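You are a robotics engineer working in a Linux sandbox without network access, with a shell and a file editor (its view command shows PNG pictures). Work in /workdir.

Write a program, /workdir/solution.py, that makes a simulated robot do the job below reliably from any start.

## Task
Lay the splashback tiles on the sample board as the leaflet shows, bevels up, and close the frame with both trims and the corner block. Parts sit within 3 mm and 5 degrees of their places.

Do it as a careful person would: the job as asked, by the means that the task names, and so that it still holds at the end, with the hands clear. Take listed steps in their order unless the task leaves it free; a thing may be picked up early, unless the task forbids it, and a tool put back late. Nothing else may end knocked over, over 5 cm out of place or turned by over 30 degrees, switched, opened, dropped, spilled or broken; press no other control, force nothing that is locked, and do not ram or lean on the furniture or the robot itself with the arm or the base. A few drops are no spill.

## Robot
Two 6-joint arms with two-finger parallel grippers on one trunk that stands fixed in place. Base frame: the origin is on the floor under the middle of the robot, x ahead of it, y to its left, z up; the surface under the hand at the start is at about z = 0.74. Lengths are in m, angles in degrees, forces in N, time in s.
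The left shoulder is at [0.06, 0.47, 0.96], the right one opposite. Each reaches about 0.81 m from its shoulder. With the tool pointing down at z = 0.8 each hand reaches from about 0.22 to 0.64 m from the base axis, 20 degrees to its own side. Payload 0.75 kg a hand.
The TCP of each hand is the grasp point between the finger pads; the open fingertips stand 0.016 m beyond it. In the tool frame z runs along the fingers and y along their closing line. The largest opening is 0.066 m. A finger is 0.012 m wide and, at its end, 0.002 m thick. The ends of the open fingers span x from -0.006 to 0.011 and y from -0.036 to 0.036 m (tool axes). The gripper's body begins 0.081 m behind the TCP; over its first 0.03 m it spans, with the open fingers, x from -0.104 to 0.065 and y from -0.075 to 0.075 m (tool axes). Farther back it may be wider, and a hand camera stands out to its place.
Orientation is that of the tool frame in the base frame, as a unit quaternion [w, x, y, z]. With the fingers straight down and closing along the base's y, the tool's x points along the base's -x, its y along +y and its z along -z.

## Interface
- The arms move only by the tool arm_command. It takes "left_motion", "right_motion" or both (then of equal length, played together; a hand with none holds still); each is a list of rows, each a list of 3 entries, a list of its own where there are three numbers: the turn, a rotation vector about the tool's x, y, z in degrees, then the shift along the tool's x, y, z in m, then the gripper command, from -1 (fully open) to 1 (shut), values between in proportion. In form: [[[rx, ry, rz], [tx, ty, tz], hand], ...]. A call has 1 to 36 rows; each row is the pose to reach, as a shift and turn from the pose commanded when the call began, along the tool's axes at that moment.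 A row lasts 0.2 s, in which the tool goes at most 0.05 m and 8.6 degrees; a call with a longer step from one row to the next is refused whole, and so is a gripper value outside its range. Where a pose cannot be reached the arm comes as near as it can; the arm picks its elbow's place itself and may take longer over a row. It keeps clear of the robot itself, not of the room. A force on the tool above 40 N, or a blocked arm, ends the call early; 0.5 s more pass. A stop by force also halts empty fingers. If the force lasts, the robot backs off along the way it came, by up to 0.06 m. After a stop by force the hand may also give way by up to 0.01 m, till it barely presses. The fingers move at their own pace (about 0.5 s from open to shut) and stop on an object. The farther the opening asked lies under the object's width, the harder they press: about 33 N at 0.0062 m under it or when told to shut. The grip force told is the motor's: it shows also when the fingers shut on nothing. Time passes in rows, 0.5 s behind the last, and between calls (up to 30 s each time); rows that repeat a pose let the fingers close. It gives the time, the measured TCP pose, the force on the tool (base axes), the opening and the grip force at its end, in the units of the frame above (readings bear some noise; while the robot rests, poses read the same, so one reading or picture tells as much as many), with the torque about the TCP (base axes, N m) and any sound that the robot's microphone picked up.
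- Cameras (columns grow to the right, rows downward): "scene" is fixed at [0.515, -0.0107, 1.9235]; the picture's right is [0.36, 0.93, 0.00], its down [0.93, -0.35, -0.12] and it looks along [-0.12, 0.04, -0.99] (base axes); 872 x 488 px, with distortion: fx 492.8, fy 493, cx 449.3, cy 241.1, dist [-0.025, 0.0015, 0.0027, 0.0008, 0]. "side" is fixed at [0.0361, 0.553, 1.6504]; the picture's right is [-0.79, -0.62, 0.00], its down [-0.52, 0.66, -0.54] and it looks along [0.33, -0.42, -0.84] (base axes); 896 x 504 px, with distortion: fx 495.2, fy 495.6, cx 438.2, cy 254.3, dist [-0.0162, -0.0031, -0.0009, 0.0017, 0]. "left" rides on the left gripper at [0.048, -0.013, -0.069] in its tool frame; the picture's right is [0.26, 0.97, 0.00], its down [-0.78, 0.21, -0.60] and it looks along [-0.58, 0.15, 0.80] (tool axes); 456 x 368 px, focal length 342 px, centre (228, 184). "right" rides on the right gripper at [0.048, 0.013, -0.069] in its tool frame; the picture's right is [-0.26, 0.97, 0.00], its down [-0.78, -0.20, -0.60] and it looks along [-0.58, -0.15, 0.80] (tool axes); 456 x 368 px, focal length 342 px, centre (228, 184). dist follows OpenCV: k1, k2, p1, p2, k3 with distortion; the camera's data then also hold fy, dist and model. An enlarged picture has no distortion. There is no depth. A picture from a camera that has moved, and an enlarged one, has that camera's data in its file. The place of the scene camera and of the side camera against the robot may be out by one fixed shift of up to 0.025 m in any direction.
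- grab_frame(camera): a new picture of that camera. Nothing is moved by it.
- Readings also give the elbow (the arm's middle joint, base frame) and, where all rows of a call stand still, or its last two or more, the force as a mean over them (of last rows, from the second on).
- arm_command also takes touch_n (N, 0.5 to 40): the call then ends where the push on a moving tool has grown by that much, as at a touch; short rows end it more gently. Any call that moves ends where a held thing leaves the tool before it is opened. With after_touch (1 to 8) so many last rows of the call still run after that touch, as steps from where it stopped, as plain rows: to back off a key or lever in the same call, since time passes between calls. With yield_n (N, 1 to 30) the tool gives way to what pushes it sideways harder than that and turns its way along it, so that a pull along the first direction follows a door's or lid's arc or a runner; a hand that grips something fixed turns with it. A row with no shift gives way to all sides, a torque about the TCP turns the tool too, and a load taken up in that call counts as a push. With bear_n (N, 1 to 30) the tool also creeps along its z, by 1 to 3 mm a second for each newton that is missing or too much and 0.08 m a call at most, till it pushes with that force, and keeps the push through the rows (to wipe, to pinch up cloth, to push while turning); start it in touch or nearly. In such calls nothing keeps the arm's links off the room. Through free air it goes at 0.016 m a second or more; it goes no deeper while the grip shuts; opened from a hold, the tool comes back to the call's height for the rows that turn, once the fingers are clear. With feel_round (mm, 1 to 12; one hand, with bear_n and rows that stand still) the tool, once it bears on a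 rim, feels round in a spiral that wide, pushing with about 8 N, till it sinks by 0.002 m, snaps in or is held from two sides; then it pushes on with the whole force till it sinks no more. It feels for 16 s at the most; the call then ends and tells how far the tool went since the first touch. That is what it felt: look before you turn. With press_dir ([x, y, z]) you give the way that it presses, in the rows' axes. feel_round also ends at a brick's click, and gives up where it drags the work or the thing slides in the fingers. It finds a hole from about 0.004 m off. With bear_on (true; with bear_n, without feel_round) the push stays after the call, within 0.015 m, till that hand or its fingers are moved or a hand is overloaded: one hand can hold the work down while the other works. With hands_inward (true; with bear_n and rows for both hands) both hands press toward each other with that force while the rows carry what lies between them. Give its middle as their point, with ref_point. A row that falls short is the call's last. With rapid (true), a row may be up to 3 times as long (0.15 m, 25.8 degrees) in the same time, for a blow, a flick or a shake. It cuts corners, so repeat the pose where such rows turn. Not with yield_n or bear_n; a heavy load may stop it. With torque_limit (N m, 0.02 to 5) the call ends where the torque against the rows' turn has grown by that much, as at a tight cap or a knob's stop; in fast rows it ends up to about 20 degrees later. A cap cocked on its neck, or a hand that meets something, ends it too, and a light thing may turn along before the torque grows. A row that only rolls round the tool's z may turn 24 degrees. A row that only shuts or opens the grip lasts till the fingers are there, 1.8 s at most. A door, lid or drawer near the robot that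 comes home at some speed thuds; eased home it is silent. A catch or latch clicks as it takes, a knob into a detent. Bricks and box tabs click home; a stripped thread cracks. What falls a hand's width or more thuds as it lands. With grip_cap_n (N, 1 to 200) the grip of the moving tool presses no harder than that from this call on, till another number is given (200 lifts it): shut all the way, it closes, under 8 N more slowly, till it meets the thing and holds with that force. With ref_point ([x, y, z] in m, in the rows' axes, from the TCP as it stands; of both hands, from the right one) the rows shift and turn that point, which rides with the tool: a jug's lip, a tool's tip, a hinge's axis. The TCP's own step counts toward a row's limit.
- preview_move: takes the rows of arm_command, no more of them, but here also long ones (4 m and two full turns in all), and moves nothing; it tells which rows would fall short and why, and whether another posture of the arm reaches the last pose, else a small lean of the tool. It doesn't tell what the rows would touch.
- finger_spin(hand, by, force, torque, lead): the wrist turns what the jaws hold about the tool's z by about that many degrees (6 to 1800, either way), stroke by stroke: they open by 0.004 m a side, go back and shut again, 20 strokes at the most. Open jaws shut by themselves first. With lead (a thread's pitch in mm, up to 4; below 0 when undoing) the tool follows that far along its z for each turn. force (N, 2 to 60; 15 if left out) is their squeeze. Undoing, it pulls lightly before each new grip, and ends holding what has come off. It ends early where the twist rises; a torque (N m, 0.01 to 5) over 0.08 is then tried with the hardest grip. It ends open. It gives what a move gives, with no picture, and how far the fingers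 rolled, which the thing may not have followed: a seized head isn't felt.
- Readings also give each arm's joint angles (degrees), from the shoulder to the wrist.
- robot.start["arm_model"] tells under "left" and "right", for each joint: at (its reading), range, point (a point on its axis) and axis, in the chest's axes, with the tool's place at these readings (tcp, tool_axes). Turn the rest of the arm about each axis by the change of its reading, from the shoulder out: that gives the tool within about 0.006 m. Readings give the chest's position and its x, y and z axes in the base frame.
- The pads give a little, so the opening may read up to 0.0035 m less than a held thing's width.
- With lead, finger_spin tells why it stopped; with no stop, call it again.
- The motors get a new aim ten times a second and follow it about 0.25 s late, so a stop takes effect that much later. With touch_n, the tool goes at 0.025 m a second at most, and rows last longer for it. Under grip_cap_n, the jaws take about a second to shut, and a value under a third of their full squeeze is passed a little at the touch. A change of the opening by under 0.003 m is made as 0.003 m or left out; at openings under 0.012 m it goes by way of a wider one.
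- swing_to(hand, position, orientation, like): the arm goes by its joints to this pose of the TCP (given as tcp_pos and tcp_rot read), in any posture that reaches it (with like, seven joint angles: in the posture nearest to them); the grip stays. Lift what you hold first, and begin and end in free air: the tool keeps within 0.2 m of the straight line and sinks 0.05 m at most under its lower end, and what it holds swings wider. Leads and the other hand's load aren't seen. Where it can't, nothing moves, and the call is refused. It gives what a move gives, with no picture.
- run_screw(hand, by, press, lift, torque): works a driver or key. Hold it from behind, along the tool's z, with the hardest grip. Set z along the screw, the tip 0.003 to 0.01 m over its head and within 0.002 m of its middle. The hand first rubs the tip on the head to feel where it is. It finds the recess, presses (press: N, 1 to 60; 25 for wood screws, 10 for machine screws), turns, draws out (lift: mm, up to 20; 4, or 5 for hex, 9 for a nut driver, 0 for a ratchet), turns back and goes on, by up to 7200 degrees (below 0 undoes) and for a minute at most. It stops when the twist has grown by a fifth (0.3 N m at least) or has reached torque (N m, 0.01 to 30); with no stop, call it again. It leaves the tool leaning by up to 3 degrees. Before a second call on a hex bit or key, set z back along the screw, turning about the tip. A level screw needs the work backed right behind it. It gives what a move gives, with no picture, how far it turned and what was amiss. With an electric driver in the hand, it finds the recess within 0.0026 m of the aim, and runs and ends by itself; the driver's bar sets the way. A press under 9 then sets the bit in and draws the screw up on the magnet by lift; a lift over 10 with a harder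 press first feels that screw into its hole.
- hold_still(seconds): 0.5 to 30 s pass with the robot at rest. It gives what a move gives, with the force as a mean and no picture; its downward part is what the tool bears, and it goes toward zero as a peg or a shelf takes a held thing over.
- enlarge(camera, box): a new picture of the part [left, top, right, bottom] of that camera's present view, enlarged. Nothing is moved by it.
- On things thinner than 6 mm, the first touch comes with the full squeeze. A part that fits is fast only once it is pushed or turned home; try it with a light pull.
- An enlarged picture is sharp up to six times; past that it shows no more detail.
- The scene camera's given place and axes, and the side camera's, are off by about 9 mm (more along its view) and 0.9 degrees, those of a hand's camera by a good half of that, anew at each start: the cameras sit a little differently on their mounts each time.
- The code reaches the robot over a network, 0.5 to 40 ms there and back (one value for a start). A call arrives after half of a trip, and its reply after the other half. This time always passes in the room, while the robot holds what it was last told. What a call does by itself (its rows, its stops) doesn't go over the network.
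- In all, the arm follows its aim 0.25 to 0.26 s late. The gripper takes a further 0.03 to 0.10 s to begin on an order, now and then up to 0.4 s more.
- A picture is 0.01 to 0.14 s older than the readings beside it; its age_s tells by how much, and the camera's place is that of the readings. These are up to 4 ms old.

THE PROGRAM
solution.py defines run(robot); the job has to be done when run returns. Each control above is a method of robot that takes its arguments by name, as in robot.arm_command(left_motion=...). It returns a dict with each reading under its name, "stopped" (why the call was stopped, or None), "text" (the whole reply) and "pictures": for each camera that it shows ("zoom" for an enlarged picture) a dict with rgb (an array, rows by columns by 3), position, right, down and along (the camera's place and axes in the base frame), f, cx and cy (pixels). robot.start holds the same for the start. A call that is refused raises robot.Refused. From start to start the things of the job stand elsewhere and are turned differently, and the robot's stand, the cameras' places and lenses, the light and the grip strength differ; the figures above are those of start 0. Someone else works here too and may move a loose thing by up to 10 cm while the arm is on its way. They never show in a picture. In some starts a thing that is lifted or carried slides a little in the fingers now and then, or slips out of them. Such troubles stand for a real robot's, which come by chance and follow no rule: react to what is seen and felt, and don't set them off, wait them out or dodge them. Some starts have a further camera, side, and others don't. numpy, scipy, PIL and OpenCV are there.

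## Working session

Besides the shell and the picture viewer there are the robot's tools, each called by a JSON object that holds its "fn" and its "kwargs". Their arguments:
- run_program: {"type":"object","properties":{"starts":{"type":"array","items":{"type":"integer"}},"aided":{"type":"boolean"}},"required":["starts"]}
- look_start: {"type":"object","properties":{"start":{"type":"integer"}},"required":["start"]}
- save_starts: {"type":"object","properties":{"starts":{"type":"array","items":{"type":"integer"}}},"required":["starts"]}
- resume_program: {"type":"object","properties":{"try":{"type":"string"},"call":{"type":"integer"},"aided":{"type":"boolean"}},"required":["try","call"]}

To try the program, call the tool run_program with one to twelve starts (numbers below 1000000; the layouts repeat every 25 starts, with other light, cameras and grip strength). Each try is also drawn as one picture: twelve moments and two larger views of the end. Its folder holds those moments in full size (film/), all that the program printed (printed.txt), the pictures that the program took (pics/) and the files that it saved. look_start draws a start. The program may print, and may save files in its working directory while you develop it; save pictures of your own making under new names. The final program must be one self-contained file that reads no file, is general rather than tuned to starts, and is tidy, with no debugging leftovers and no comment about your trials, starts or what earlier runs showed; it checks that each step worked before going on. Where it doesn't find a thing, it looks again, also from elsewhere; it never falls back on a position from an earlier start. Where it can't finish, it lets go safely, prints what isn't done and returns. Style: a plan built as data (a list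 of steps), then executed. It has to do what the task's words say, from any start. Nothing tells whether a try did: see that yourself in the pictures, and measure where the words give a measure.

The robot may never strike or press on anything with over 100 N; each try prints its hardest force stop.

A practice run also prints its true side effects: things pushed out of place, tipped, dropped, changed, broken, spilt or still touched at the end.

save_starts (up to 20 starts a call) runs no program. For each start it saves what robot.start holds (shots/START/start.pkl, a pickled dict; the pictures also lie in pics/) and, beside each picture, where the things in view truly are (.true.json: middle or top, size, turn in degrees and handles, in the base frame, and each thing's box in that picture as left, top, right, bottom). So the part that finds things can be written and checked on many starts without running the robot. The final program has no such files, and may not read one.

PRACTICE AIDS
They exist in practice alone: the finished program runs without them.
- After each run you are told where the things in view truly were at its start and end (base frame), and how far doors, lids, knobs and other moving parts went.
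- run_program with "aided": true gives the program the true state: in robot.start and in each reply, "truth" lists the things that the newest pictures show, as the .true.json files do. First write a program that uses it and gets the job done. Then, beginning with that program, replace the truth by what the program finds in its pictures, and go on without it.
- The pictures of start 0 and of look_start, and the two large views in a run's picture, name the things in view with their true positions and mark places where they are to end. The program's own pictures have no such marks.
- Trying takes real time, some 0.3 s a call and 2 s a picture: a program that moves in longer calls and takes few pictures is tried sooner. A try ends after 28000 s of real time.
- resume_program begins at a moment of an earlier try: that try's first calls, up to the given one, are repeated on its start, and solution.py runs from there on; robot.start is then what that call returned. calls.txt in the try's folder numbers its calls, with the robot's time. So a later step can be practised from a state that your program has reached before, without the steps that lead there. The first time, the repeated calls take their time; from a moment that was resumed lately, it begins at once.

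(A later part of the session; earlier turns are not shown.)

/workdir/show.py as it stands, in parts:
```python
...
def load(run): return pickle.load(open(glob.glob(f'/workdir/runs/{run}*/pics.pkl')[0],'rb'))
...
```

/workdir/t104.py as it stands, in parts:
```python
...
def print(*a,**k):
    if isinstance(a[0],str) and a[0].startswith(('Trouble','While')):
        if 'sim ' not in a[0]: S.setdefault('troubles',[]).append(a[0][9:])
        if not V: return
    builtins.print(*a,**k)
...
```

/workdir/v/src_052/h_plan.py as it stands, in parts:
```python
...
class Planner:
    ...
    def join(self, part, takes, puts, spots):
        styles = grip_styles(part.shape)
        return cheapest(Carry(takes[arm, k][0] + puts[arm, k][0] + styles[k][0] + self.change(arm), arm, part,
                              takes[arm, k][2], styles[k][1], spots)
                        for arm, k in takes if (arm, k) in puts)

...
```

View /workdir/v/a.jpg

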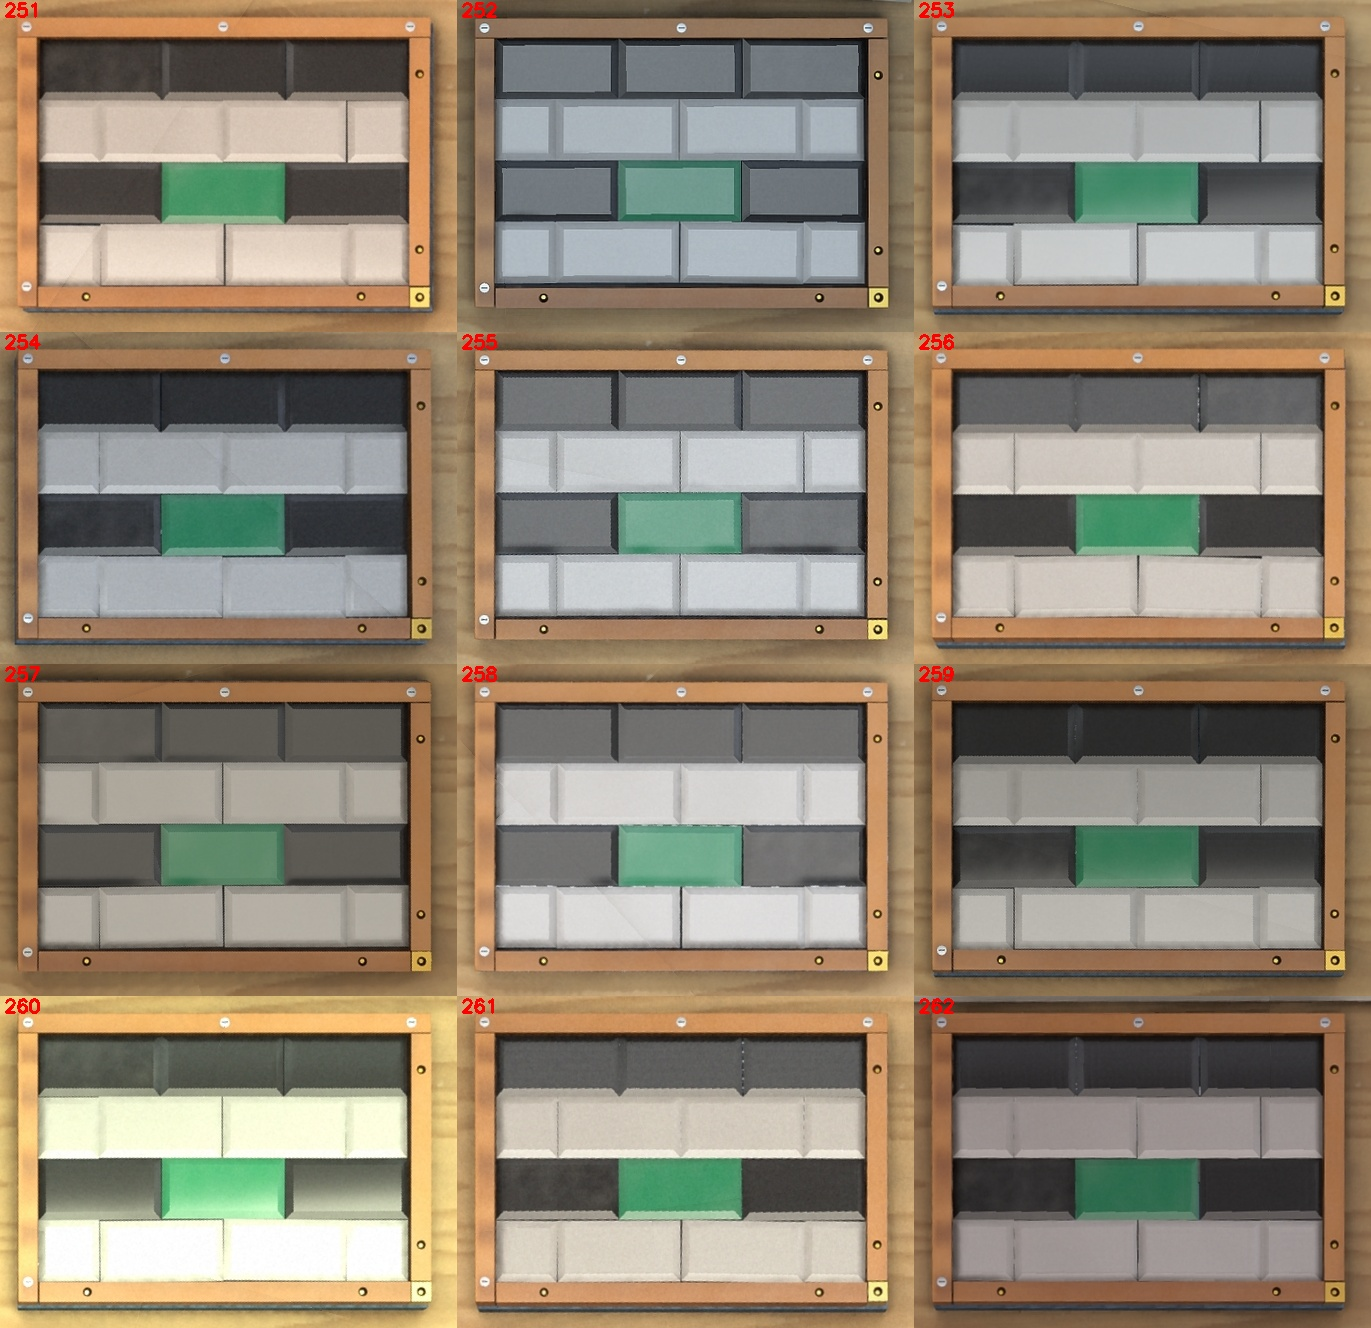

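View /workdir/runs/054_start262/film.png

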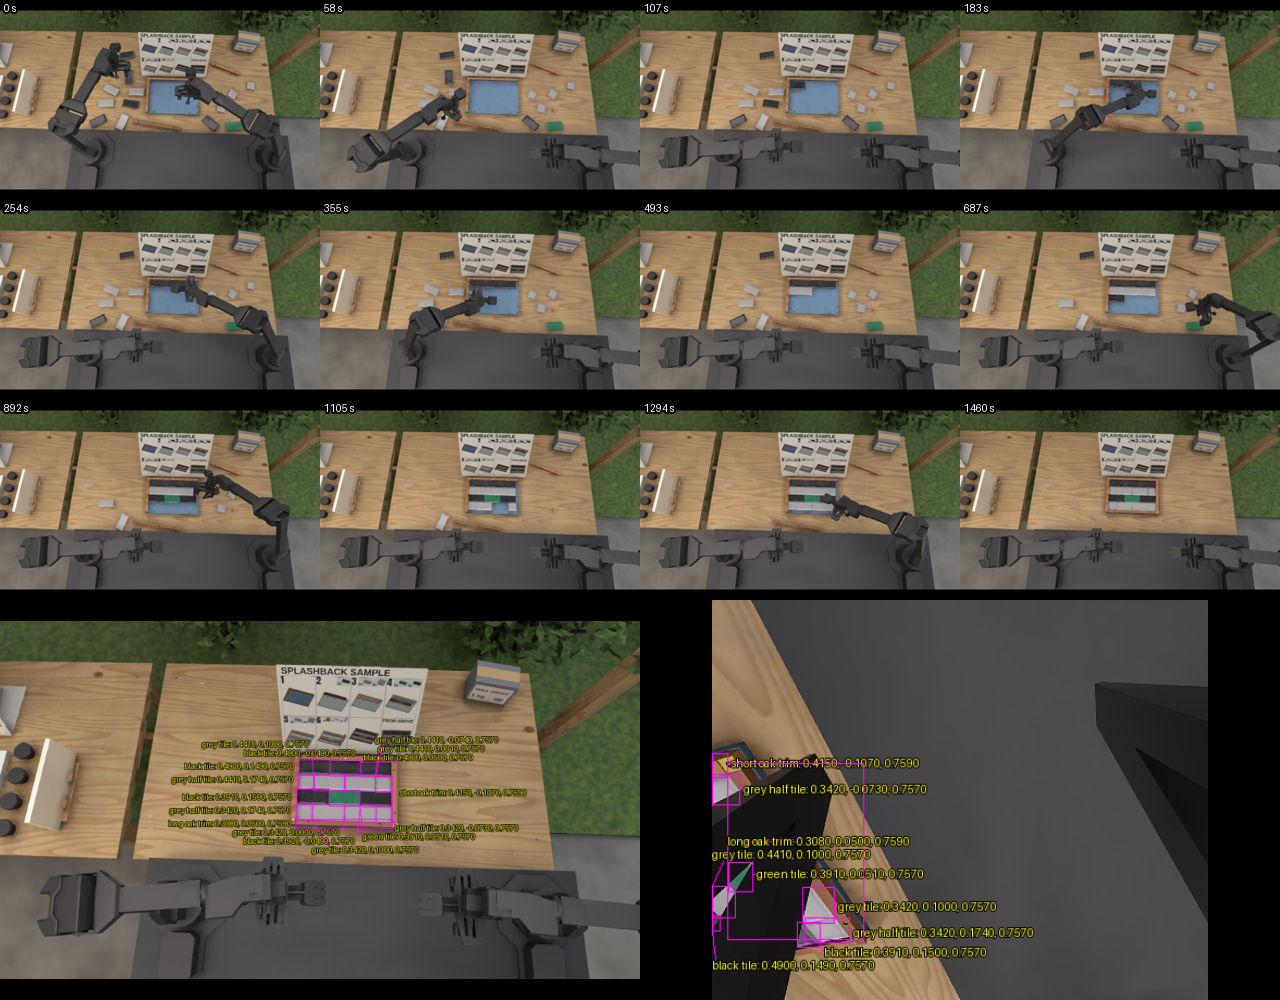

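```bash
cd /workdir && python3 - <<'E'
import re,itertools
L=[l.split() for l in open('runs/054_start262/calls.txt')]
code={'swing_to':'S','enlarge':'e','arm_command':'a','grab_frame':'g'}
s=''.join(code.get(l[3],'?') for l in L)
# recoveries: swing, moves, swing without pictures between
for m in re.finditer(r'Sa+S',s):
    i=m.start(); print(i+1,L[i][1],s[max(i-22,0):i],'|',s[i:i+16])
E
ls runs/054_start262/pics | grep png | wc -l; sed -n 1,3p runs/054_start262/calls.txt; ls runs/054_start262/pics | head -8; cat runs/054_start262/pics/010_*.json | head -c 700
```

```text
252 406.9 aSeagaaaaaaSeagagaaaaa | SaSeeeeeeeeeagag
269 425.0 aaaaaSaSeeeeeeeeeagaga | SaSeeeeeeeeeagag
449 697.4 aSeagaaaaaaaSeagagaaaa | SaaSeeeeeeeeeaag
714 1118.3 aSeagaaaaaaaSeagagaaaa | SaSeeeeeeeeeagag
735 1155.4 aSaSeeeeeeeeeagagaaaga | SaaaaaSeeeeeeeee
308
1 2.0 s swing_to
2 4.0 s swing_to
3 4.0 s enlarge
000_left.json
000_left.png
000_right.json
000_right.png
000_scene.json
000_scene.png
000_side.json
000_side.png
{"position": [0.081, 0.0888, 1.8985], "right": [0.0369, -0.9993, 0.0], "down": [-0.9651, -0.0356, -0.2595], "along": [0.2593, 0.0096, -0.9658], "f": 1470.7, "cx": -193.3, "cy": 406.5, "age_s": 0.044}
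```

```bash
cd /workdir && sed -n 438,453p runs/054_start262/calls.txt | tr '\n' ';'; python3 - <<'E'
import glob,cv2,numpy as np,json
L=[l.split() for l in open('runs/054_start262/calls.txt')]
pics=[int(l[0]) for l in L if l[3] in('enlarge','grab_frame')]
ims=[]
for k,c in enumerate(pics,1):
    if 438<=c<=470 and L[c-1][3]=='grab_frame':
        f=glob.glob(f'runs/054_start262/pics/{k:03d}_*.png')[0]; d=json.load(open(f[:-3]+'json')); print(c,f,d['position'],d['along'])
        im=cv2.imread(f); cv2.putText(im,str(c),(4,20),0,.7,(0,0,255),2); ims.append(im)
while len(ims)%2: ims.append(ims[0]*0)
cv2.imwrite('v/a.jpg',np.vstack([np.hstack(ims[i:i+2]) for i in range(0,len(ims),2)]))
E
```

```text
438 678.6 s arm_command;439 679.3 s swing_to;440 679.3 s enlarge;441 686.7 s arm_command;442 686.8 s grab_frame;443 689.6 s arm_command;444 689.6 s grab_frame;445 690.8 s arm_command;446 692.3 s arm_command;447 695.4 s arm_command;448 696.7 s arm_command;449 697.4 s swing_to;450 698.4 s arm_command;451 705.2 s arm_command;452 706.0 s swing_to;453 706.0 s enlarge;Traceback (most recent call last):
  File "<stdin>", line 7, in <module>
IndexError: list index out of range
```

View /workdir/v/a.jpg

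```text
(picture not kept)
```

```bash
cd /workdir && python3 - <<'E'
import glob,cv2,numpy as np,json
ims=[]
for f in sorted(glob.glob('runs/054_start262/pics/*_right.png')):
    c=int(f.split('/')[-1].split('_')[0])
    if 438<=c<=472:
        d=json.load(open(f[:-3]+'json')); print(c,d['position'],d['along'])
        im=cv2.imread(f); cv2.putText(im,str(c),(4,20),0,.7,(0,0,255),2); ims.append(cv2.resize(im,None,fx=.7,fy=.7))
ims=ims[:4]
cv2.imwrite('v/b.jpg',np.hstack(ims))
E
sed -n 460,476p runs/054_start262/calls.txt | tr '\n' ';'
```

```text
460 706.2 s enlarge;461 706.2 s enlarge;462 717.4 s arm_command;463 718.9 s arm_command;464 718.9 s grab_frame;465 722.3 s arm_command;466 722.3 s grab_frame;467 723.9 s arm_command;468 725.4 s arm_command;469 729.9 s arm_command;470 731.9 s arm_command;471 732.8 s arm_command;472 739.3 s arm_command;473 740.1 s swing_to;474 740.1 s enlarge;475 748.3 s arm_command;476 748.3 s grab_frame;Traceback (most recent call last):
  File "<stdin>", line 9, in <module>
    return _nx.concatenate(arrs, 1, dtype=dtype, casting=casting)
           ~~~~~~~~~~~~~~~^^^^^^^^^^^^^^^^^^^^^^^^^^^^^^^^^^^^^^^
ValueError: need at least one array to concatenate
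```

```bash
cd /workdir && ls runs/054_start262/pics | grep png | tr '\n' ' ' | cut -c1-400; echo; ls runs/054_start262/pics | grep png | tail -30 | tr '\n' ' '; ls runs/054_start262/pics | grep png | sed 's/.*_//' | sort | uniq -c
```

```text
000_left.png 000_right.png 000_scene.png 000_side.png 003_zoom.png 004_zoom.png 005_zoom.png 006_zoom.png 007_zoom.png 008_zoom.png 009_zoom.png 010_zoom.png 011_zoom.png 015_right.png 017_right.png 018_right.png 021_right.png 023_right.png 027_right.png 030_right.png 037_left.png 039_left.png 040_left.png 043_left.png 045_left.png 048_left.png 050_left.png 053_left.png 055_left.png 060_left.png 0

913_left.png 914_zoom.png 915_zoom.png 920_left.png 926_zoom.png 928_left.png 935_left.png 943_right.png 945_right.png 950_right.png 952_right.png 953_zoom.png 954_zoom.png 958_right.png 960_right.png 961_zoom.png 962_zoom.png 967_right.png 972_zoom.png 974_right.png 981_right.png 988_zoom.png 989_zoom.png 990_zoom.png 991_zoom.png 992_zoom.png 993_zoom.png 994_zoom.png 995_zoom.png 996_zoom.png      68 left.png
     63 right.png
      1 scene.png
      1 side.png
    175 zoom.png
```

```bash
cd /workdir && python3 - <<'E'
import glob,cv2,numpy as np,json
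L=[l.split() for l in open('runs/054_start262/calls.txt')]
calls=[int(l[0]) for l in L if l[3] in('enlarge','grab_frame')]
fs=sorted(f for f in glob.glob('runs/054_start262/pics/*.png') if '/000_' not in f)
print(len(calls),len(fs)); ims=[]
for c,f in zip(calls,fs):
    if c in (442,444,466,476):
        d=json.load(open(f[:-3]+'json')); print(c,f,d['position'],d['along'])
        im=cv2.imread(f); cv2.putText(im,str(c),(4,20),0,.7,(0,0,255),2); ims.append(cv2.resize(im,(320,258)))
cv2.imwrite('v/b.jpg',np.hstack(ims))
E
```

```text
304 304
442 runs/054_start262/pics/486_right.png [0.2842, -0.3951, 0.8819] [-0.2092, 0.5354, -0.8183]
444 runs/054_start262/pics/488_right.png [0.2541, -0.3782, 0.882] [-0.206, 0.5349, -0.8195]
466 runs/054_start262/pics/510_right.png [0.253, -0.2742, 0.8659] [-0.1207, -0.7714, -0.6249]
476 runs/054_start262/pics/521_right.png [0.2926, -0.265, 0.8689] [-0.0654, -0.7667, -0.6387]
```

View /workdir/v/b.jpg

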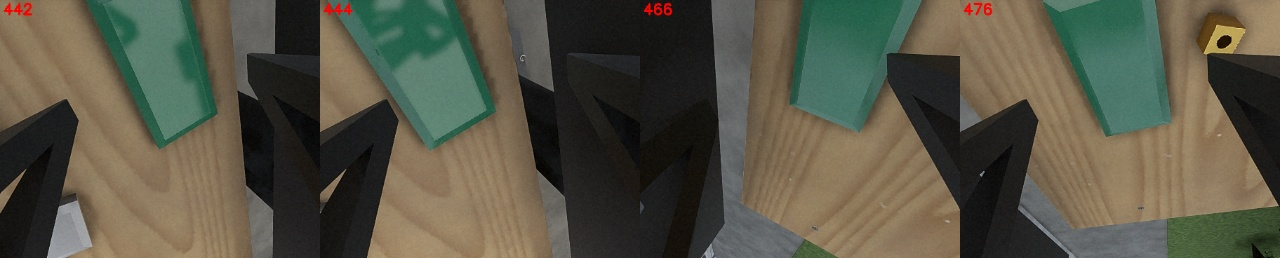

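```bash
cd /workdir && md5sum solution.py v/final_053.py runs/053_start239/solution.py runs/054_start262/solution.py && cat runs/05[34]_start*/printed.txt | sed -E 's/stopped in row [0-9]+ \([a-z]+ hand\): //; s/the (left|right) arm/an arm/; s/(black|grey|half|green) tile|short trim/part/' | cut -c1-75 | sort | uniq -c; for p in "left the tool" "gone from" "lie well\|set down as\|not go down"; do echo "$p: $(grep -l "$p" runs/05[34]_start*/printed.txt | wc -l) tries"; done
```

```text
8ac550d04aedd19f319190217202f4ed  solution.py
8ac550d04aedd19f319190217202f4ed  v/final_053.py
8ac550d04aedd19f319190217202f4ed  runs/053_start239/solution.py
8ac550d04aedd19f319190217202f4ed  runs/054_start262/solution.py
     24 All tiles are laid and the frame is closed.
      1 Trouble: an arm was stopped: the force on the tool passed its limit at 40 N
     14 Trouble: an arm was stopped: the held thing left the tool; the commanded po
      2 Trouble: the part cannot be set down as it is held.
      1 Trouble: the part does not go down.
      2 Trouble: the part does not lie well in the fingers.
      7 Trouble: the part has gone from under the hand.
left the tool: 9 tries
gone from: 7 tries
lie well\|set down as\|not go down: 4 tries
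```

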